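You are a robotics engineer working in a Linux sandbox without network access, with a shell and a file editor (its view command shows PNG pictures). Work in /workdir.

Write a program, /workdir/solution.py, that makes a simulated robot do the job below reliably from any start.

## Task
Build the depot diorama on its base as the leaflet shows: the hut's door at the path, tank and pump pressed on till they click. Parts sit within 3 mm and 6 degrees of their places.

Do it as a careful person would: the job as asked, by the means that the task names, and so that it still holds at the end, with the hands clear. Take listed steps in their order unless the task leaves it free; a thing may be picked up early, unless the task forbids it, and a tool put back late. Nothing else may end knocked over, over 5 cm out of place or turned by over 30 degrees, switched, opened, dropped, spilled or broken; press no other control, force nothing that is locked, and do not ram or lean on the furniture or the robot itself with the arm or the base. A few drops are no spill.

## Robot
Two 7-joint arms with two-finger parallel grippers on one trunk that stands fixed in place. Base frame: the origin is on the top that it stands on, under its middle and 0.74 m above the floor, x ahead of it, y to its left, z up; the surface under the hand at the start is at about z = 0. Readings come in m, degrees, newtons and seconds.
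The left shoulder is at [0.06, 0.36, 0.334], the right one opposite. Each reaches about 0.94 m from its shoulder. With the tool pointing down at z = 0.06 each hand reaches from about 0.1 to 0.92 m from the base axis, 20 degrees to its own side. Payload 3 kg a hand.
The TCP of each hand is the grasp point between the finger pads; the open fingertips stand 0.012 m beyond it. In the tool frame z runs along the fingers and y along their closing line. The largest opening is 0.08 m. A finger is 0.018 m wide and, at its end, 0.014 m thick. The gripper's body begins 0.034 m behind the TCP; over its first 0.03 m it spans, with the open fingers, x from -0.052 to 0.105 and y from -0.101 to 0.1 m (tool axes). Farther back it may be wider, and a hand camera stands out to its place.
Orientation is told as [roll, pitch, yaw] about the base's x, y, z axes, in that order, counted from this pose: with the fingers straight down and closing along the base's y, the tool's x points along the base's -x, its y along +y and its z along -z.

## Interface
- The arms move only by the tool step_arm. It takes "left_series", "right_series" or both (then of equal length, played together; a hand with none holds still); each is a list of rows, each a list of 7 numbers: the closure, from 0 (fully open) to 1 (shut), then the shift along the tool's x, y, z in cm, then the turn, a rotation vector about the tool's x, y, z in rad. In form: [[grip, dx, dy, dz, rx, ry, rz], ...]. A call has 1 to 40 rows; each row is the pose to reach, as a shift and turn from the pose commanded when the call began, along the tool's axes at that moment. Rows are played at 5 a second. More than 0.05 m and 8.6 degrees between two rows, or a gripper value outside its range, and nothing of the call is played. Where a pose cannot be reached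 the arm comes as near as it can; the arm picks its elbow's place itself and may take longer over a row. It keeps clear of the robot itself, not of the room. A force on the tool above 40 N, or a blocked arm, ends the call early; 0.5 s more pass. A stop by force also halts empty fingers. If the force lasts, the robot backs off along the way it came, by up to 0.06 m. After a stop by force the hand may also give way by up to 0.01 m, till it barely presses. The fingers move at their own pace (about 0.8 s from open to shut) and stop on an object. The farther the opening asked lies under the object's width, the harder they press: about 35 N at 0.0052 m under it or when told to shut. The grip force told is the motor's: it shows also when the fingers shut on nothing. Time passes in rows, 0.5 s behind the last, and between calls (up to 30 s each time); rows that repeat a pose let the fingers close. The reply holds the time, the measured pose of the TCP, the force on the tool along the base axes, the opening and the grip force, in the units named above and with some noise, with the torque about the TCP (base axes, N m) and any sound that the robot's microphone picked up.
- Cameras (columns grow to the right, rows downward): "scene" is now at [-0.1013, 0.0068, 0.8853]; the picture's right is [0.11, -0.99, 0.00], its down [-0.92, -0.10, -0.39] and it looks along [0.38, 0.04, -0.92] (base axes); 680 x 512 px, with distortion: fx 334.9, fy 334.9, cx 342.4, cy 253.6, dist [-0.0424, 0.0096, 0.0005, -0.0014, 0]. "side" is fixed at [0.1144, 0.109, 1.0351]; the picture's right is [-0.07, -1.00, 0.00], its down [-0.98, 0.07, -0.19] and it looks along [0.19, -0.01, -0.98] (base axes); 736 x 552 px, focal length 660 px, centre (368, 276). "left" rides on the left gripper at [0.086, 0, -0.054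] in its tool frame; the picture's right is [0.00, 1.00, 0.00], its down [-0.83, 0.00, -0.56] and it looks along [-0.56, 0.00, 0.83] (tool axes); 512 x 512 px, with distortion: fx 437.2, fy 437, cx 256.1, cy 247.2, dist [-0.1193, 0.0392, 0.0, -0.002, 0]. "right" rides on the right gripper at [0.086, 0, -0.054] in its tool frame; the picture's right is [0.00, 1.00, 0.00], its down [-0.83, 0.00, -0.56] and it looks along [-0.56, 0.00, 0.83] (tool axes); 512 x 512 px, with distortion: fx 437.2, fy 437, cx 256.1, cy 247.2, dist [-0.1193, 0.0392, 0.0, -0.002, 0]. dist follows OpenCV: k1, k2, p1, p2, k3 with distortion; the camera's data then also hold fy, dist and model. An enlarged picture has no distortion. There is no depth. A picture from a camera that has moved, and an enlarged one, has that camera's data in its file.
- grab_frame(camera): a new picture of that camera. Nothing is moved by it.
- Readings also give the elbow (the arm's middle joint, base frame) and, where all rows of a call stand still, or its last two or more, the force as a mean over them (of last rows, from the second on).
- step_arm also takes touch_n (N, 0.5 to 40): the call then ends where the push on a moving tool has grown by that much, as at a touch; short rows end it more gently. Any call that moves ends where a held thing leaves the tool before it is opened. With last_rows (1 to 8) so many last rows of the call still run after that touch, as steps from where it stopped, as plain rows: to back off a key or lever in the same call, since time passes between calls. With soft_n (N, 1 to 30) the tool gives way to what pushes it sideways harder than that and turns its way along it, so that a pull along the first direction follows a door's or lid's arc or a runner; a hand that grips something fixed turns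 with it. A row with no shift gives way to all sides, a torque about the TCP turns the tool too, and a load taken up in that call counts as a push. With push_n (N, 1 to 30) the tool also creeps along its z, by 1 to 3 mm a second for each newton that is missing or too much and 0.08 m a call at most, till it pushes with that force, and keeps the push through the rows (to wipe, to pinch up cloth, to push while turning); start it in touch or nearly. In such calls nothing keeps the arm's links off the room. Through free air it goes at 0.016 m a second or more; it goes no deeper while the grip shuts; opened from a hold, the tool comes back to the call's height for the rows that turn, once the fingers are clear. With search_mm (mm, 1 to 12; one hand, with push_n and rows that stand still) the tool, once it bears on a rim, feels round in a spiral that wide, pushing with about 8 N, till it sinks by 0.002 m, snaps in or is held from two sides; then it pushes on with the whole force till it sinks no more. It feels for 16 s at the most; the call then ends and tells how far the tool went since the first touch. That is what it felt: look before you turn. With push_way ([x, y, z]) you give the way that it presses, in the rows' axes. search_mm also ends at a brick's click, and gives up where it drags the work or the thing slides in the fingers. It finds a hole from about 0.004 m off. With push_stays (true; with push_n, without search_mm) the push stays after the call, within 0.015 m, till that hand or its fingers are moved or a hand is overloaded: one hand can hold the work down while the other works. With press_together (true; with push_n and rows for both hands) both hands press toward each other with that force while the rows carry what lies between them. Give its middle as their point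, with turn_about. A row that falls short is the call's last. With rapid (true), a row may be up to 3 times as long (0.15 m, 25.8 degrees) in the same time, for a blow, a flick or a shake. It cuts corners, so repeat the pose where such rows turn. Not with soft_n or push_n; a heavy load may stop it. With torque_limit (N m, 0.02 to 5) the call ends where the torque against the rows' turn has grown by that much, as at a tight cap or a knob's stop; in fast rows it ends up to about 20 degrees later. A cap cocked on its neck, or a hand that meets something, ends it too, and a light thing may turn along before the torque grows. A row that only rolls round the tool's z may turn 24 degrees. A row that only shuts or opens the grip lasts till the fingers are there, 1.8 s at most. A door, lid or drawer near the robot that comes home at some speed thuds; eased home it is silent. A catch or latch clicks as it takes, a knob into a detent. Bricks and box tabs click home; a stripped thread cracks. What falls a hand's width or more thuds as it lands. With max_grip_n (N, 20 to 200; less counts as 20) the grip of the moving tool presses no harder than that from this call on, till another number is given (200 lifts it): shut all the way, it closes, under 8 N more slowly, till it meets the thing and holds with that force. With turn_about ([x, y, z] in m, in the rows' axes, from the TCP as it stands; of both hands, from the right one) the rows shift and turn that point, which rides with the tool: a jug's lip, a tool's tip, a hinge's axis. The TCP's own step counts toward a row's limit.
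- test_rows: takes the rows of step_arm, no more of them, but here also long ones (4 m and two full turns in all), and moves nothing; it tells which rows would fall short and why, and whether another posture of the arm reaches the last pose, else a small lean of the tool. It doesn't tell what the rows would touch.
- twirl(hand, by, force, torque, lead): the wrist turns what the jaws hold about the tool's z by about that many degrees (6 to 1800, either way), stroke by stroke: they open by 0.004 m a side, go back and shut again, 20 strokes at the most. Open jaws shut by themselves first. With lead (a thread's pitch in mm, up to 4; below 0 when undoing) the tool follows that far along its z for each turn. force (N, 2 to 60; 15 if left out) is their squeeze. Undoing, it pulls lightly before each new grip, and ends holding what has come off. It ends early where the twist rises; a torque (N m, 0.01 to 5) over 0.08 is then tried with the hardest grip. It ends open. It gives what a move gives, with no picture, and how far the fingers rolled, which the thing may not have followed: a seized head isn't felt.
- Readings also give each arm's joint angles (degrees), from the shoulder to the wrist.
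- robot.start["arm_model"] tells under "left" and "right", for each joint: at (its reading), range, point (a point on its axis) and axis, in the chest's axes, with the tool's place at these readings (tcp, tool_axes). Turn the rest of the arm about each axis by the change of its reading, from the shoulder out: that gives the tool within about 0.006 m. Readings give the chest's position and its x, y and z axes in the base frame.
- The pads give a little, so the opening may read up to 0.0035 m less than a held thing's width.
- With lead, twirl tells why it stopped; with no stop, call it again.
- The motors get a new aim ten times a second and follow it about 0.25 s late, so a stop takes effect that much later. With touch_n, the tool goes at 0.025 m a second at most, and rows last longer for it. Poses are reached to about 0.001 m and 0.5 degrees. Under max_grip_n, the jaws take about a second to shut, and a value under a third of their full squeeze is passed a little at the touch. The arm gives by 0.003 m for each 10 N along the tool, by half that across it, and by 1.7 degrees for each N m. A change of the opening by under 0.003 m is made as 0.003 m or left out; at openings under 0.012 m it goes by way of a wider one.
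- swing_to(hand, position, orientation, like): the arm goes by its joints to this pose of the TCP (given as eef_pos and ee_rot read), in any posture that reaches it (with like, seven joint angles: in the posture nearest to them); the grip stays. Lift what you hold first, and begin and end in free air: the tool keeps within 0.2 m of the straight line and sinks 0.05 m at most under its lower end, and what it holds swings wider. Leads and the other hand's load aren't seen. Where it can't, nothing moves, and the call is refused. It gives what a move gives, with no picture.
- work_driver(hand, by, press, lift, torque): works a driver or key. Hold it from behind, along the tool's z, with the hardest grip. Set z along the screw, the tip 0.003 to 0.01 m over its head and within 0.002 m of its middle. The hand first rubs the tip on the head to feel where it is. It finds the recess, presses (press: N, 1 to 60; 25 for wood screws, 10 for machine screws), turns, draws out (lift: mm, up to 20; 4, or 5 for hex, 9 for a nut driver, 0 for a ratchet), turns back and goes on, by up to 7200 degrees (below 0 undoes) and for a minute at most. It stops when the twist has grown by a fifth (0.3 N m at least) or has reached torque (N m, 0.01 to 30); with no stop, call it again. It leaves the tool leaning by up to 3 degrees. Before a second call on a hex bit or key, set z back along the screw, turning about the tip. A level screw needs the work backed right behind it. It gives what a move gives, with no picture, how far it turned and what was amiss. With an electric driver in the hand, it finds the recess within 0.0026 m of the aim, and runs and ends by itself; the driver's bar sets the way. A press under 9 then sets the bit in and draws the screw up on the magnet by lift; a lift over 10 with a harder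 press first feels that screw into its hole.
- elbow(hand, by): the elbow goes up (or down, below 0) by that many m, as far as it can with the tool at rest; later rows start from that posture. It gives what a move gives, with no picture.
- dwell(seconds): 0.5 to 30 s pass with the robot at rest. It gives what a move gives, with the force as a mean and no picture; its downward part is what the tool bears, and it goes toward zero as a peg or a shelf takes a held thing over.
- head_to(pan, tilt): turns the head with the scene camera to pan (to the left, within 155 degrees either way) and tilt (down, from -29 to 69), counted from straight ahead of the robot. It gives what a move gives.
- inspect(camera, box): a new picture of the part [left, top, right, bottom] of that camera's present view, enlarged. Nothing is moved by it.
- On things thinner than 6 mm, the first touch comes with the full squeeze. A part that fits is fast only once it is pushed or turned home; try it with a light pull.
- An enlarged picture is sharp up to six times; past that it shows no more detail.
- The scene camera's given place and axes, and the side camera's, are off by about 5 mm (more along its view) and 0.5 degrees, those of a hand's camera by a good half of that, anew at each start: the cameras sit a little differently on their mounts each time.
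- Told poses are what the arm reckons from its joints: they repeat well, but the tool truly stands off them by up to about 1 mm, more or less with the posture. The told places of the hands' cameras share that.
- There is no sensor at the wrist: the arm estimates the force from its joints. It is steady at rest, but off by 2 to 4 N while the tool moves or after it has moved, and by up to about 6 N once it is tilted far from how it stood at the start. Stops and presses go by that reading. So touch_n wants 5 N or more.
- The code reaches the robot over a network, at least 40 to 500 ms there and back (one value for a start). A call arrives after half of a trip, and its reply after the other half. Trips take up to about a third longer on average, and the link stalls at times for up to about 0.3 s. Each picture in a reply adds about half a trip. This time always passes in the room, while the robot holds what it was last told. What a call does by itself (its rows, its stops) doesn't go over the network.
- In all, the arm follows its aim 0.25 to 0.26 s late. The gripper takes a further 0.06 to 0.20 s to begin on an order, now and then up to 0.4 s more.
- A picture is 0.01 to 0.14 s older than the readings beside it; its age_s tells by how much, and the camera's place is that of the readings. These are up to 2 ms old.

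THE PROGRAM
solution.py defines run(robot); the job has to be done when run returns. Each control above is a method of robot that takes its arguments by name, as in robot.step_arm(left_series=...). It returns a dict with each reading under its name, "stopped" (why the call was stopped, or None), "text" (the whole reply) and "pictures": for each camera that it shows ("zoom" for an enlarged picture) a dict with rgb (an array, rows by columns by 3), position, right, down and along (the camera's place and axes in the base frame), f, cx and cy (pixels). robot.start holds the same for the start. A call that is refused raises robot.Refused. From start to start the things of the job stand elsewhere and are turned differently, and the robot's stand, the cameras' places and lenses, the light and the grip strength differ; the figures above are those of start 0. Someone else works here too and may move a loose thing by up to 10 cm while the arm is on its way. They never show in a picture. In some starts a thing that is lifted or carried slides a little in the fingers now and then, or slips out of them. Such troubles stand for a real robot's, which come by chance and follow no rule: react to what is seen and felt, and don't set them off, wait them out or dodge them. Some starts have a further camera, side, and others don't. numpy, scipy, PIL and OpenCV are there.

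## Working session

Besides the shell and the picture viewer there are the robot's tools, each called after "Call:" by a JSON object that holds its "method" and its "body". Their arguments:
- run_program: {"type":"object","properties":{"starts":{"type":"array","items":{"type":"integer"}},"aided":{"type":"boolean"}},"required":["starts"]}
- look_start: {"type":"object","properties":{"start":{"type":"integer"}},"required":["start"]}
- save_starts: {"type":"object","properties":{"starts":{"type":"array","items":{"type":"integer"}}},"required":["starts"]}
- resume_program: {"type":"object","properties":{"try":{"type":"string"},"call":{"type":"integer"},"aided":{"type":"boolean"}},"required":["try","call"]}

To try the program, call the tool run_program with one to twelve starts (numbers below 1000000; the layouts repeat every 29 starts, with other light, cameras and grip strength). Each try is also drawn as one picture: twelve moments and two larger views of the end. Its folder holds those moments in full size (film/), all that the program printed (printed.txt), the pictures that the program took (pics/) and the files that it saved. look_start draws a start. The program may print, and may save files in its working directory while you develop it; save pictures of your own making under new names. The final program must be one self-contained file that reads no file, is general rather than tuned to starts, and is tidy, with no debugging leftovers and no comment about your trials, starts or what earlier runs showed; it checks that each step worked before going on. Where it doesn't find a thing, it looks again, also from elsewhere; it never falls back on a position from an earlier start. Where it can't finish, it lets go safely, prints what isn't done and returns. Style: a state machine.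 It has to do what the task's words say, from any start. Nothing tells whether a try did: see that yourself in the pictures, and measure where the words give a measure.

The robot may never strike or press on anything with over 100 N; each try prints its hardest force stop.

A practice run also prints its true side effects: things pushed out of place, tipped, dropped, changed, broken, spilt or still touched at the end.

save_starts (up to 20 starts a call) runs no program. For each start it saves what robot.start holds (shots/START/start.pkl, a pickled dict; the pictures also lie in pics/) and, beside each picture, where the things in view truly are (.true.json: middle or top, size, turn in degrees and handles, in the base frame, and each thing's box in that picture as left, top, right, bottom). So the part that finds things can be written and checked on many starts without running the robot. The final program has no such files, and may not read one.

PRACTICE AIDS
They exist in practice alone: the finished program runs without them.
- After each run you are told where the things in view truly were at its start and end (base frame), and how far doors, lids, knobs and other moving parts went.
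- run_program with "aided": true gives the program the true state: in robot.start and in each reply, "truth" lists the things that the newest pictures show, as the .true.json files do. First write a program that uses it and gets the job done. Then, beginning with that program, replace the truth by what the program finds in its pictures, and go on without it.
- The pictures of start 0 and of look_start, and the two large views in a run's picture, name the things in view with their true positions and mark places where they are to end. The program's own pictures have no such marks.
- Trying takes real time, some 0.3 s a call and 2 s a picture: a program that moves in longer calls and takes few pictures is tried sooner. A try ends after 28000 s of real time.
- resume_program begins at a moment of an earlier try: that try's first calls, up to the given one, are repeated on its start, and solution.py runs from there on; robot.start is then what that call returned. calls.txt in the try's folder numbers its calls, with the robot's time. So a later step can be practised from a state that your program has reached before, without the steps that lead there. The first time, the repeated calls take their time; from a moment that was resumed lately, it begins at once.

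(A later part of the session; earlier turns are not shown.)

Call:
{"method": "run_program", "body": {"starts": [29,30,31,32,34,35,36,39,41,42,43,44]}}

```text
start 29: the program ran to its end; ended at 957 s after 513 calls; force stops 0; side effects: none; picture: runs/027_start29/film.png
truly, at the start (base frame, m): diorama base middle [0.341, 0.143, 0.034], turned -98.0 degrees; door wall middle [0.353, 0.423, 0.036], turned -94.0 degrees; window wall middle [0.457, 0.416, 0.036], turned -94.0 degrees; end wall middle [0.302, 0.427, 0.036], turned -94.0 degrees; end wall middle [0.405, 0.42, 0.036], turned -94.0 degrees; hut roof middle [0.118, 0.164, 0.024], turned 141.0 degrees; stove pipe middle [0.491, -0.18, 0.011], turned 25.0 degrees; tower trestle middle [0.16, 0.008, 0.048], turned 146.0 degrees; telegraph pole middle [0.458, -0.071, 0.078], turned -95.0 degrees; fir tree middle [0.423, -0.205, 0.071], turned 12.0 degrees; picket fence middle [0.214, -0.064, 0.033], turned -95.0 degrees; picket fence middle [0.274, -0.069, 0.033], turned -95.0 degrees; water tank middle [0.342, -0.148, 0.029], turned 160.0 degrees; fuel pump middle [0.045, -0.116, 0.009], turned -166.0 degrees; diorama leaflet middle [0.622, 0.11, 0.133], turned -97.0 degrees; hut parts board middle [0.332, 0.425, 0.011], turned -94.0 degrees
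truly, at the end (base frame, m): diorama base middle [0.341, 0.143, 0.034], turned -98.0 degrees; door wall middle [0.357, 0.204, 0.052], turned 83.0 degrees; window wall middle [0.424, 0.194, 0.052], turned 82.0 degrees; end wall middle [0.397, 0.249, 0.052], turned 172.0 degrees; end wall middle [0.384, 0.15, 0.052], turned 172.0 degrees; hut roof middle [0.391, 0.2, 0.097], turned 82.0 degrees; stove pipe middle [0.391, 0.2, 0.128], turned -138.0 degrees; tower trestle middle [0.388, 0.074, 0.058], turned 172.0 degrees; telegraph pole middle [0.322, 0.263, 0.08], turned -98.0 degrees; fir tree middle [0.321, 0.041, 0.073], turned 93.0 degrees; picket fence middle [0.259, 0.152, 0.035], turned 82.0 degrees; picket fence middle [0.248, 0.063, 0.035], turned -98.0 degrees; water tank middle [0.388, 0.074, 0.115], turned -6.0 degrees; fuel pump middle [0.309, 0.119, 0.05], turned 1.0 degrees
Could not grip it and lift it: the fingers did not close on the pipe.
Could not go to the part and check that it is still there: there is no room at the pipe.
The diorama is built.

start 30: the program ran to its end; ended at 1009 s after 565 calls; force stops 0; side effects: none; picture: runs/027_start30/film.png
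truly, at the start (base frame, m): diorama base middle [0.328, 0.283, 0.034], turned -28.0 degrees; door wall middle [0.385, 0.557, 0.036], turned -94.0 degrees; window wall middle [0.489, 0.55, 0.036], turned -94.0 degrees; end wall middle [0.333, 0.56, 0.036], turned -94.0 degrees; end wall middle [0.437, 0.553, 0.036], turned -94.0 degrees; hut roof middle [0.139, 0.533, 0.024], turned 39.0 degrees; stove pipe middle [0.311, -0.12, 0.006], turned 70.0 degrees; tower trestle middle [0.048, 0.189, 0.048], turned -4.0 degrees; telegraph pole middle [0.464, 0.061, 0.078], turned -94.0 degrees; fir tree middle [0.383, 0.067, 0.071], turned 6.0 degrees; picket fence middle [0.22, 0.062, 0.033], turned -94.0 degrees; picket fence middle [0.28, 0.059, 0.033], turned -94.0 degrees; water tank middle [0.412, -0.013, 0.029], turned 121.0 degrees; fuel pump middle [0.291, -0.054, 0.017], turned 102.0 degrees; hut parts board middle [0.363, 0.558, 0.011], turned -94.0 degrees; diorama leaflet middle [0.631, 0.255, 0.133], turned -93.0 degrees
truly, at the end (base frame, m): diorama base middle [0.327, 0.284, 0.034], turned -28.0 degrees; door wall middle [0.276, 0.32, 0.052], turned 152.0 degrees; window wall middle [0.308, 0.38, 0.052], turned 152.0 degrees; end wall middle [0.248, 0.373, 0.052], turned -118.0 degrees; end wall middle [0.336, 0.327, 0.052], turned -118.0 degrees; hut roof middle [0.292, 0.351, 0.097], turned -28.0 degrees; stove pipe middle [0.292, 0.351, 0.128], turned -91.0 degrees; tower trestle middle [0.408, 0.305, 0.058], turned 62.0 degrees; telegraph pole middle [0.209, 0.308, 0.08], turned -28.0 degrees; fir tree middle [0.416, 0.231, 0.073], turned 111.0 degrees; picket fence middle [0.291, 0.211, 0.035], turned 152.0 degrees; picket fence middle [0.371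, 0.169, 0.035], turned -28.0 degrees; water tank middle [0.408, 0.305, 0.115], turned 25.0 degrees; fuel pump middle [0.339, 0.247, 0.05], turned 42.0 degrees
Could not see that it sits in its place: the pipe does not sit right.
Not done: end wall.

start 31: the program ran to its end; ended at 861 s after 483 calls; force stops 0; side effects: none; picture: runs/027_start31/film.png
truly, at the start (base frame, m): diorama base middle [0.394, 0.287, 0.034], turned -90.0 degrees; door wall middle [0.357, 0.549, 0.036], turned -94.0 degrees; window wall middle [0.461, 0.541, 0.036], turned -94.0 degrees; end wall middle [0.305, 0.553, 0.036], turned -94.0 degrees; end wall middle [0.409, 0.545, 0.036], turned -94.0 degrees; hut roof middle [0.215, 0.516, 0.032], turned -19.0 degrees; stove pipe middle [0.24, 0.272, 0.007], turned 45.0 degrees; tower trestle middle [0.177, 0.185, 0.048], turned 174.0 degrees; telegraph pole middle [0.474, 0.079, 0.078], turned -94.0 degrees; fir tree middle [0.553, -0.051, 0.063], turned 58.0 degrees; picket fence middle [0.229, 0.082, 0.033], turned -94.0 degrees; picket fence middle [0.289, 0.078, 0.033], turned -94.0 degrees; water tank middle [0.349, 0.001, 0.029], turned -99.0 degrees; fuel pump middle [0.129, 0.008, 0.009], turned -164.0 degrees; diorama leaflet middle [0.632, 0.281, 0.133], turned -94.0 degrees; yard parts board middle [0.349, 0.036, 0.012], turned -94.0 degrees
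truly, at the end (base frame, m): diorama base middle [0.393, 0.287, 0.034], turned -90.0 degrees; door wall middle [0.401, 0.349, 0.052], turned 90.0 degrees; window wall middle [0.469, 0.349, 0.052], turned -90.0 degrees; end wall middle [0.435, 0.399, 0.052], turned -180.0 degrees; end wall middle [0.435, 0.299, 0.052], turned -180.0 degrees; hut roof middle [0.434, 0.348, 0.097], turned 90.0 degrees; stove pipe middle [0.434, 0.348, 0.128], turned -140.0 degrees; tower trestle middle [0.449, 0.225, 0.058], turned -180.0 degrees; telegraph pole middle [0.359, 0.403, 0.08], turned -90.0 degrees; fir tree middle [0.387, 0.183, 0.073], turned -68.0 degrees; picket fence middle [0.311, 0.285, 0.035], turned -89.0 degrees; picket fence middle [0.311, 0.195, 0.035], turned -90.0 degrees; water tank middle [0.449, 0.225, 0.115], turned -71.0 degrees; fuel pump middle [0.365, 0.259, 0.05], turned -135.0 degrees
The diorama is built.

start 32: the program ran to its end; ended at 1016 s after 527 calls; force stops 0; side effects: none; picture: runs/027_start32/film.png
truly, at the start (base frame, m): diorama base middle [0.343, 0.056, 0.034], turned -92.0 degrees; door wall middle [0.38, 0.317, 0.036], turned -89.0 degrees; window wall middle [0.484, 0.319, 0.036], turned -89.0 degrees; end wall middle [0.328, 0.316, 0.036], turned -89.0 degrees; end wall middle [0.432, 0.318, 0.036], turned -89.0 degrees; hut roof middle [0.112, 0.2, 0.024], turned 50.0 degrees; stove pipe middle [0.467, -0.37, 0.006], turned -102.0 degrees; tower trestle middle [0.188, -0.068, 0.048], turned -103.0 degrees; telegraph pole middle [0.49, -0.157, 0.078], turned -89.0 degrees; fir tree middle [0.422, -0.156, 0.071], turned -113.0 degrees; picket fence middle [0.246, -0.175, 0.033], turned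 -89.0 degrees; picket fence middle [0.306, -0.174, 0.033], turned -89.0 degrees; water tank middle [0.357, -0.277, 0.029], turned -7.0 degrees; fuel pump middle [0.307, -0.264, 0.034], turned -89.0 degrees; diorama leaflet middle [0.635, -0.012, 0.133], turned -88.0 degrees; hut parts board middle [0.358, 0.317, 0.011], turned -89.0 degrees
truly, at the end (base frame, m): diorama base middle [0.343, 0.056, 0.034], turned -92.0 degrees; door wall middle [0.353, 0.118, 0.052], turned -92.0 degrees; window wall middle [0.421, 0.115, 0.052], turned 88.0 degrees; end wall middle [0.389, 0.166, 0.052], turned 178.0 degrees; end wall middle [0.386, 0.066, 0.052], turned -2.0 degrees; hut roof middle [0.388, 0.117, 0.097], turned -92.0 degrees; stove pipe middle [0.388, 0.117, 0.128], turned 82.0 degrees; tower trestle middle [0.398, -0.008, 0.058], turned -2.0 degrees; telegraph pole middle [0.313, 0.173, 0.08], turned -92.0 degrees; fir tree middle [0.334, -0.048, 0.073], turned -45.0 degrees; picket fence middle [0.261, 0.057, 0.035], turned -92.0 degrees; picket fence middle [0.258, -0.034, 0.035], turned -92.0 degrees; water tank middle [0.398, -0.008, 0.115], turned 166.0 degrees; fuel pump middle [0.314, 0.029, 0.05], turned -1.0 degrees
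Could not bring it to its goal: stopped (right hand): the held thing left the tool; the commanded pose is now the measured one.
The diorama is built.

start 34: the program ran to its end; ended at 918 s after 534 calls; force stops 0; side effects: none; picture: runs/027_start34/film.png
truly, at the start (base frame, m): diorama base middle [0.362, 0.365, 0.034], turned 168.0 degrees; door wall middle [0.365, 0.618, 0.036], turned -94.0 degrees; window wall middle [0.469, 0.61, 0.036], turned -94.0 degrees; end wall middle [0.313, 0.621, 0.036], turned -94.0 degrees; end wall middle [0.417, 0.614, 0.036], turned -94.0 degrees; hut roof middle [0.171, 0.594, 0.029], turned 77.0 degrees; stove pipe middle [0.563, -0.058, 0.006], turned -154.0 degrees; tower trestle middle [0.117, -0.003, 0.048], turned 81.0 degrees; telegraph pole middle [0.495, 0.14, 0.078], turned -90.0 degrees; fir tree middle [0.149, 0.083, 0.063], turned -25.0 degrees; picket fence middle [0.251, 0.127, 0.033], turned -90.0 degrees; picket fence middle [0.311, 0.127, 0.033], turned -90.0 degrees; water tank middle [0.37, 0.158, 0.029], turned -94.0 degrees; fuel pump middle [0.283, 0.157, 0.017], turned 55.0 degrees; hut parts board middle [0.343, 0.619, 0.011], turned -94.0 degrees; diorama leaflet middle [0.648, 0.355, 0.133], turned -90.0 degrees
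truly, at the end (base frame, m): diorama base middle [0.361, 0.366, 0.034], turned 168.0 degrees; door wall middle [0.42, 0.344, 0.052], turned 168.0 degrees; window wall middle [0.406, 0.278, 0.052], turned -12.0 degrees; end wall middle [0.462, 0.301, 0.052], turned -102.0 degrees; end wall middle [0.364, 0.322, 0.052], turned -102.0 degrees; hut roof middle [0.413, 0.312, 0.097], turned -12.0 degrees; stove pipe middle [0.414, 0.311, 0.128], turned 3.0 degrees; tower trestle middle [0.289, 0.324, 0.058], turned -102.0 degrees; telegraph pole middle [0.482, 0.374, 0.08], turned -12.0 degrees; fir tree middle [0.261, 0.394, 0.073], turned 30.0 degrees; picket fence middle [0.377, 0.446, 0.035], turned -12.0 degrees; picket fence middle [0.289, 0.466, 0.035], turned -12.0 degrees; water tank middle [0.289, 0.324, 0.115], turned -91.0 degrees; fuel pump middle [0.34, 0.399, 0.05], turned -124.0 degrees
Could not grip it and lift it: the fingers did not close on the pump.
Could not go to the part and check that it is still there: the pole has been moved.
The diorama is built.

start 35: the program ran to its end; ended at 992 s after 570 calls; force stops 0; side effects: none; picture: runs/027_start35/film.png
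truly, at the start (base frame, m): diorama base middle [0.365, 0.435, 0.034], turned -96.0 degrees; door wall middle [0.426, 0.68, 0.036], turned -94.0 degrees; window wall middle [0.53, 0.672, 0.036], turned -94.0 degrees; end wall middle [0.374, 0.684, 0.036], turned -94.0 degrees; end wall middle [0.478, 0.676, 0.036], turned -94.0 degrees; hut roof middle [0.162, 0.657, 0.024], turned 175.0 degrees; stove pipe middle [0.096, 0.171, 0.006], turned 81.0 degrees; tower trestle middle [0.33, 0.019, 0.048], turned -35.0 degrees; telegraph pole middle [0.496, 0.201, 0.078], turned -95.0 degrees; fir tree middle [0.447, 0.003, 0.063], turned -7.0 degrees; picket fence middle [0.252, 0.207, 0.033], turned -95.0 degrees; picket fence middle [0.312, 0.202, 0.033], turned -95.0 degrees; water tank middle [0.442, 0.188, 0.029], turned 71.0 degrees; fuel pump middle [0.28, 0.164, 0.017], turned -90.0 degrees; nose case middle [0.436, -0.155, 0.024], turned -95.0 degrees; yard parts board middle [0.371, 0.159, 0.012], turned -95.0 degrees
truly, at the end (base frame, m): diorama base middle [0.365, 0.435, 0.034], turned -96.0 degrees; door wall middle [0.38, 0.496, 0.052], turned -96.0 degrees; window wall middle [0.448, 0.489, 0.052], turned -96.0 degrees; end wall middle [0.419, 0.542, 0.052], turned -6.0 degrees; end wall middle [0.409, 0.442, 0.052], turned -6.0 degrees; hut roof middle [0.414, 0.492, 0.097], turned 84.0 degrees; stove pipe middle [0.414, 0.491, 0.128], turned 71.0 degrees; tower trestle middle [0.414, 0.367, 0.058], turned 84.0 degrees; telegraph pole middle [0.344, 0.554, 0.08], turned 84.0 degrees; fir tree middle [0.348, 0.333, 0.073], turned 125.0 degrees; picket fence middle [0.284, 0.442, 0.035], turned -96.0 degrees; picket fence middle [0.274, 0.353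, 0.035], turned -97.0 degrees; water tank middle [0.414, 0.367, 0.115], turned -115.0 degrees; fuel pump middle [0.334, 0.411, 0.05], turned 7.0 degrees
Could not grip it and lift it: the trestle did not come up.
Could not see whether it still sits in the fingers as it was gripped: the trestle has slipped out.
Could not grip it and lift it: the fingers did not close on the pump.
The diorama is built.

start 36: the program ran to its end; ended at 983 s after 529 calls; force stops 0; side effects: none; picture: runs/027_start36/film.png
truly, at the start (base frame, m): diorama base middle [0.329, 0.083, 0.034], turned -176.0 degrees; door wall middle [0.313, 0.328, 0.036], turned -89.0 degrees; window wall middle [0.417, 0.331, 0.036], turned -89.0 degrees; end wall middle [0.261, 0.327, 0.036], turned -89.0 degrees; end wall middle [0.365, 0.33, 0.036], turned -89.0 degrees; hut roof middle [0.186, 0.386, 0.032], turned -88.0 degrees; stove pipe middle [0.48, -0.325, 0.006], turned 158.0 degrees; tower trestle middle [0.588, -0.311, 0.048], turned -10.0 degrees; telegraph pole middle [0.511, -0.117, 0.078], turned -84.0 degrees; fir tree middle [0.123, -0.039, 0.063], turned -152.0 degrees; picket fence middle [0.27, -0.155, 0.033], turned -84.0 degrees; picket fence middle [0.329, -0.149, 0.033], turned -84.0 degrees; water tank middle [0.443, -0.218, 0.029], turned 5.0 degrees; fuel pump middle [0.358, -0.212, 0.017], turned -72.0 degrees; diorama leaflet middle [0.62, 0.165, 0.133], turned -82.0 degrees; hut parts board middle [0.291, 0.328, 0.011], turned -89.0 degrees
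truly, at the end (base frame, m): diorama base middle [0.329, 0.082, 0.034], turned -176.0 degrees; door wall middle [0.391, 0.078, 0.052], turned -176.0 degrees; window wall middle [0.396, 0.011, 0.052], turned -176.0 degrees; end wall middle [0.443, 0.048, 0.052], turned 94.0 degrees; end wall middle [0.344, 0.041, 0.052], turned -86.0 degrees; hut roof middle [0.394, 0.045, 0.097], turned -176.0 degrees; stove pipe middle [0.394, 0.045, 0.128], turned -72.0 degrees; tower trestle middle [0.271, 0.022, 0.058], turned -86.0 degrees; telegraph pole middle [0.442, 0.124, 0.08], turned -176.0 degrees; fir tree middle [0.225, 0.081, 0.073], turned 145.0 degrees; picket fence middle [0.321, 0.164, 0.035], turned 4.0 degrees; picket fence middle [0.232, 0.158, 0.035], turned -176.0 degrees; water tank middle [0.271, 0.022, 0.115], turned 113.0 degrees; fuel pump middle [0.299, 0.108, 0.05], turned -76.0 degrees
Could not go to the part and check that it is still there: there is no room at the pump.
The diorama is built.

start 39: the program ran to its end; ended at 841 s after 520 calls; force stops 0; side effects: none; picture: runs/027_start39/film.png
truly, at the start (base frame, m): diorama base middle [0.307, 0.139, 0.034], turned -176.0 degrees; door wall middle [0.319, 0.405, 0.036], turned -85.0 degrees; window wall middle [0.422, 0.414, 0.036], turned -85.0 degrees; end wall middle [0.267, 0.401, 0.036], turned -85.0 degrees; end wall middle [0.371, 0.409, 0.036], turned -85.0 degrees; hut roof middle [0.205, 0.374, 0.032], turned 87.0 degrees; stove pipe middle [0.573, -0.156, 0.006], turned -58.0 degrees; tower trestle middle [0.122, -0.178, 0.048], turned -118.0 degrees; telegraph pole middle [0.469, -0.058, 0.078], turned -89.0 degrees; fir tree middle [0.421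, -0.251, 0.063], turned -84.0 degrees; picket fence middle [0.225, -0.075, 0.033], turned -89.0 degrees; picket fence middle [0.285, -0.074, 0.033], turned -89.0 degrees; water tank middle [0.397, -0.124, 0.029], turned 162.0 degrees; fuel pump middle [0.152, -0.112, 0.009], turned 9.0 degrees; diorama leaflet middle [0.615, 0.139, 0.133], turned -87.0 degrees; yard parts board middle [0.348, -0.112, 0.012], turned -89.0 degrees
truly, at the end (base frame, m): diorama base middle [0.307, 0.139, 0.034], turned -176.0 degrees; door wall middle [0.37, 0.136, 0.052], turned 4.0 degrees; window wall middle [0.375, 0.068, 0.052], turned -176.0 degrees; end wall middle [0.422, 0.105, 0.052], turned -86.0 degrees; end wall middle [0.323, 0.098, 0.052], turned -86.0 degrees; hut roof middle [0.373, 0.102, 0.097], turned -176.0 degrees; stove pipe middle [0.373, 0.102, 0.128], turned 80.0 degrees; tower trestle middle [0.25, 0.078, 0.058], turned 94.0 degrees; telegraph pole middle [0.42, 0.181, 0.08], turned 5.0 degrees; fir tree middle [0.203, 0.137, 0.073], turned 17.0 degrees; picket fence middle [0.299, 0.221, 0.035], turned 4.0 degrees; picket fence middle [0.209, 0.214, 0.035], turned -176.0 degrees; water tank middle [0.25, 0.078, 0.115], turned -35.0 degrees; fuel pump middle [0.277, 0.165, 0.05], turned -160.0 degrees
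Could not see the part and the base from near by: the roof is not where it was seen.
Could not see the part and the base from near by: the pipe is not where it was seen.
The diorama is built.

start 41: the program ran to its end; ended at 954 s after 569 calls; force stops 0; side effects: none; picture: runs/027_start41/film.png
truly, at the start (base frame, m): diorama base middle [0.229, 0.581, 0.034], turned -162.0 degrees; door wall middle [0.324, 0.836, 0.036], turned -87.0 degrees; window wall middle [0.427, 0.842, 0.036], turned -87.0 degrees; end wall middle [0.272, 0.833, 0.036], turned -87.0 degrees; end wall middle [0.375, 0.839, 0.036], turned -87.0 degrees; hut roof middle [0.111, 0.87, 0.028], turned 61.0 degrees; stove pipe middle [0.239, 0.134, 0.006], turned -76.0 degrees; tower trestle middle [0.471, 0.174, 0.048], turned -60.0 degrees; telegraph pole middle [0.467, 0.364, 0.078], turned -86.0 degrees; fir tree middle [0.434, 0.266, 0.071], turned -86.0 degrees; picket fence middle [0.224, 0.332, 0.033], turned -86.0 degrees; picket fence middle [0.284, 0.337, 0.033], turned -86.0 degrees; water tank middle [0.346, 0.275, 0.029], turned 74.0 degrees; fuel pump middle [0.115, 0.243, 0.009], turned 128.0 degrees; nose case middle [0.462, 0.007, 0.024], turned -86.0 degrees; engine cylinder middle [0.457, -0.089, 0.024], turned -86.0 degrees
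truly, at the end (base frame, m): diorama base middle [0.229, 0.581, 0.034], turned -162.0 degrees; door wall middle [0.291, 0.593, 0.052], turned 18.0 degrees; window wall middle [0.312, 0.528, 0.052], turned -162.0 degrees; end wall middle [0.349, 0.576, 0.052], turned -72.0 degrees; end wall middle [0.254, 0.545, 0.052], turned 108.0 degrees; hut roof middle [0.302, 0.561, 0.097], turned 18.0 degrees; stove pipe middle [0.302, 0.561, 0.128], turned -58.0 degrees; tower trestle middle [0.187, 0.509, 0.058], turned -162.0 degrees; telegraph pole middle [0.329, 0.649, 0.08], turned 19.0 degrees; fir tree middle [0.129, 0.554, 0.073], turned 32.0 degrees; picket fence middle [0.202, 0.658, 0.035], turned 18.0 degrees; picket fence middle [0.117, 0.631, 0.035], turned 18.0 degrees; water tank middle [0.187, 0.509, 0.115], turned -120.0 degrees; fuel pump middle [0.194, 0.599, 0.05], turned -51.0 degrees
Could not go to the part and check that it is still there: the roof has been moved.
The diorama is built.

start 42: the program ran to its end; ended at 881 s after 519 calls; force stops 0; side effects: none; picture: runs/027_start42/film.png
truly, at the start (base frame, m): diorama base middle [0.298, 0.296, 0.034], turned -89.0 degrees; door wall middle [0.273, 0.576, 0.036], turned -82.0 degrees; window wall middle [0.376, 0.59, 0.036], turned -82.0 degrees; end wall middle [0.222, 0.569, 0.036], turned -82.0 degrees; end wall middle [0.325, 0.583, 0.036], turned -82.0 degrees; hut roof middle [0.13, 0.515, 0.032], turned -70.0 degrees; stove pipe middle [0.086, 0.225, 0.006], turned 128.0 degrees; tower trestle middle [0.044, 0.119, 0.048], turned 54.0 degrees; telegraph pole middle [0.447, 0.105, 0.078], turned -84.0 degrees; fir tree middle [0.552, 0.056, 0.063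], turned 136.0 degrees; picket fence middle [0.206, 0.067, 0.033], turned -84.0 degrees; picket fence middle [0.266, 0.073, 0.033], turned -84.0 degrees; water tank middle [0.338, -0.022, 0.029], turned 161.0 degrees; fuel pump middle [0.275, -0.017, 0.034], turned -84.0 degrees; diorama leaflet middle [0.573, 0.358, 0.133], turned -84.0 degrees; yard parts board middle [0.331, 0.041, 0.012], turned -84.0 degrees
truly, at the end (base frame, m): diorama base middle [0.298, 0.297, 0.034], turned -89.0 degrees; door wall middle [0.305, 0.359, 0.052], turned -89.0 degrees; window wall middle [0.373, 0.36, 0.052], turned -89.0 degrees; end wall middle [0.338, 0.41, 0.052], turned -179.0 degrees; end wall middle [0.34, 0.31, 0.052], turned -179.0 degrees; hut roof middle [0.339, 0.359, 0.097], turned 91.0 degrees; stove pipe middle [0.339, 0.359, 0.128], turned 23.0 degrees; tower trestle middle [0.356, 0.236, 0.058], turned -89.0 degrees; telegraph pole middle [0.262, 0.412, 0.08], turned 91.0 degrees; fir tree middle [0.295, 0.192, 0.073], turned -156.0 degrees; picket fence middle [0.217, 0.293, 0.035], turned 91.0 degrees; picket fence middle [0.218, 0.203, 0.035], turned -89.0 degrees; water tank middle [0.356, 0.236, 0.115], turned -34.0 degrees; fuel pump middle [0.271, 0.268, 0.05], turned -151.0 degrees
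Could not go to the part and check that it is still there: there is no room at the pipe.
The diorama is built.

start 43: the program ran to its end; ended at 930 s after 529 calls; force stops 0; side effects: none; picture: runs/027_start43/film.png
truly, at the start (base frame, m): diorama base middle [0.375, 0.165, 0.034], turned -83.0 degrees; door wall middle [0.358, 0.416, 0.036], turned -86.0 degrees; window wall middle [0.461, 0.423, 0.036], turned -86.0 degrees; end wall middle [0.306, 0.413, 0.036], turned -86.0 degrees; end wall middle [0.409, 0.42, 0.036], turned -86.0 degrees; hut roof middle [0.16, 0.146, 0.024], turned -20.0 degrees; stove pipe middle [0.179, -0.239, 0.006], turned -172.0 degrees; tower trestle middle [0.145, 0.03, 0.048], turned -159.0 degrees; telegraph pole middle [0.428, -0.065, 0.078], turned -87.0 degrees; fir tree middle [0.616, -0.118, 0.063], turned -44.0 degrees; picket fence middle [0.185, -0.09, 0.033], turned -87.0 degrees; picket fence middle [0.244, -0.087, 0.033], turned -87.0 degrees; water tank middle [0.37, -0.171, 0.029], turned -114.0 degrees; fuel pump middle [0.267, -0.19, 0.017], turned -130.0 degrees; diorama leaflet middle [0.618, 0.168, 0.133], turned -86.0 degrees; nose case middle [0.482, -0.41, 0.024], turned -86.0 degrees
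truly, at the end (base frame, m): diorama base middle [0.375, 0.165, 0.034], turned -83.0 degrees; door wall middle [0.375, 0.228, 0.052], turned -83.0 degrees; window wall middle [0.443, 0.236, 0.052], turned -83.0 degrees; end wall middle [0.403, 0.282, 0.052], turned -173.0 degrees; end wall middle [0.415, 0.182, 0.052], turned -173.0 degrees; hut roof middle [0.409, 0.233, 0.097], turned -83.0 degrees; stove pipe middle [0.409, 0.233, 0.128], turned 51.0 degrees; tower trestle middle [0.438, 0.111, 0.058], turned 97.0 degrees; telegraph pole middle [0.327, 0.276, 0.08], turned -83.0 degrees; fir tree middle [0.382, 0.061, 0.073], turned 172.0 degrees; picket fence middle [0.294, 0.154, 0.035], turned -83.0 degrees; picket fence middle [0.305, 0.064, 0.035], turned -83.0 degrees; water tank middle [0.438, 0.111, 0.115], turned -157.0 degrees; fuel pump middle [0.351, 0.134, 0.05], turned 26.0 degrees
The diorama is built.

start 44: the program ran to its end; ended at 975 s after 535 calls; force stops 0; side effects: none; picture: runs/027_start44/film.png
truly, at the start (base frame, m): diorama base middle [0.361, 0.13, 0.034], turned -84.0 degrees; door wall middle [0.387, 0.392, 0.036], turned -93.0 degrees; window wall middle [0.491, 0.387, 0.036], turned -93.0 degrees; end wall middle [0.336, 0.394, 0.036], turned -93.0 degrees; end wall middle [0.439, 0.39, 0.036], turned -93.0 degrees; hut roof middle [0.196, 0.459, 0.029], turned -64.0 degrees; stove pipe middle [0.608, -0.186, 0.006], turned 160.0 degrees; tower trestle middle [0.454, -0.155, 0.056], turned 88.0 degrees; telegraph pole middle [0.482, -0.094, 0.078], turned -93.0 degrees; fir tree middle [0.39, -0.285, 0.063], turned 114.0 degrees; picket fence middle [0.238, -0.097, 0.033], turned -93.0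 degrees; picket fence middle [0.298, -0.099, 0.033], turned -93.0 degrees; water tank middle [0.355, -0.18, 0.029], turned -71.0 degrees; fuel pump middle [0.121, -0.096, 0.009], turned 126.0 degrees; diorama leaflet middle [0.635, 0.113, 0.133], turned -93.0 degrees; nose case middle [0.436, -0.447, 0.024], turned -93.0 degrees
truly, at the end (base frame, m): diorama base middle [0.361, 0.13, 0.034], turned -84.0 degrees; door wall middle [0.362, 0.193, 0.052], turned -84.0 degrees; window wall middle [0.43, 0.2, 0.052], turned -84.0 degrees; end wall middle [0.391, 0.246, 0.052], turned 6.0 degrees; end wall middle [0.401, 0.147, 0.052], turned 6.0 degrees; hut roof middle [0.396, 0.197, 0.097], turned -84.0 degrees; stove pipe middle [0.396, 0.197, 0.128], turned -5.0 degrees; tower trestle middle [0.423, 0.075, 0.058], turned 96.0 degrees; telegraph pole middle [0.315, 0.242, 0.08], turned -84.0 degrees; fir tree middle [0.366, 0.027, 0.073], turned 108.0 degrees; picket fence middle [0.28, 0.119, 0.035], turned -84.0 degrees; picket fence middle [0.289, 0.03, 0.035], turned -84.0 degrees; water tank middle [0.423, 0.075, 0.115], turned -148.0 degrees; fuel pump middle [0.336, 0.099, 0.05], turned -64.0 degrees
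Could not see that it is in before letting go: the pipe is not in its seat.
The diorama is built.
```

```bash
cd /workdir; wc -l src/*.py; ls runs | tail -15
```

```text
    90 src/a_head.py
   342 src/b_shapes.py
   234 src/c_vision.py
   175 src/d_arm.py
   131 src/e_rig.py
   225 src/f_search.py
   340 src/g_room.py
   199 src/h_space.py
   428 src/i_plan.py
    78 src/j_steps.py
   275 src/k_crew.py
   443 src/l_build.py
  2960 total
026_start37
026_start38
026_start40
027_start29
027_start30
027_start31
027_start32
027_start34
027_start35
027_start36
027_start39
027_start41
027_start42
027_start43
027_start44
```

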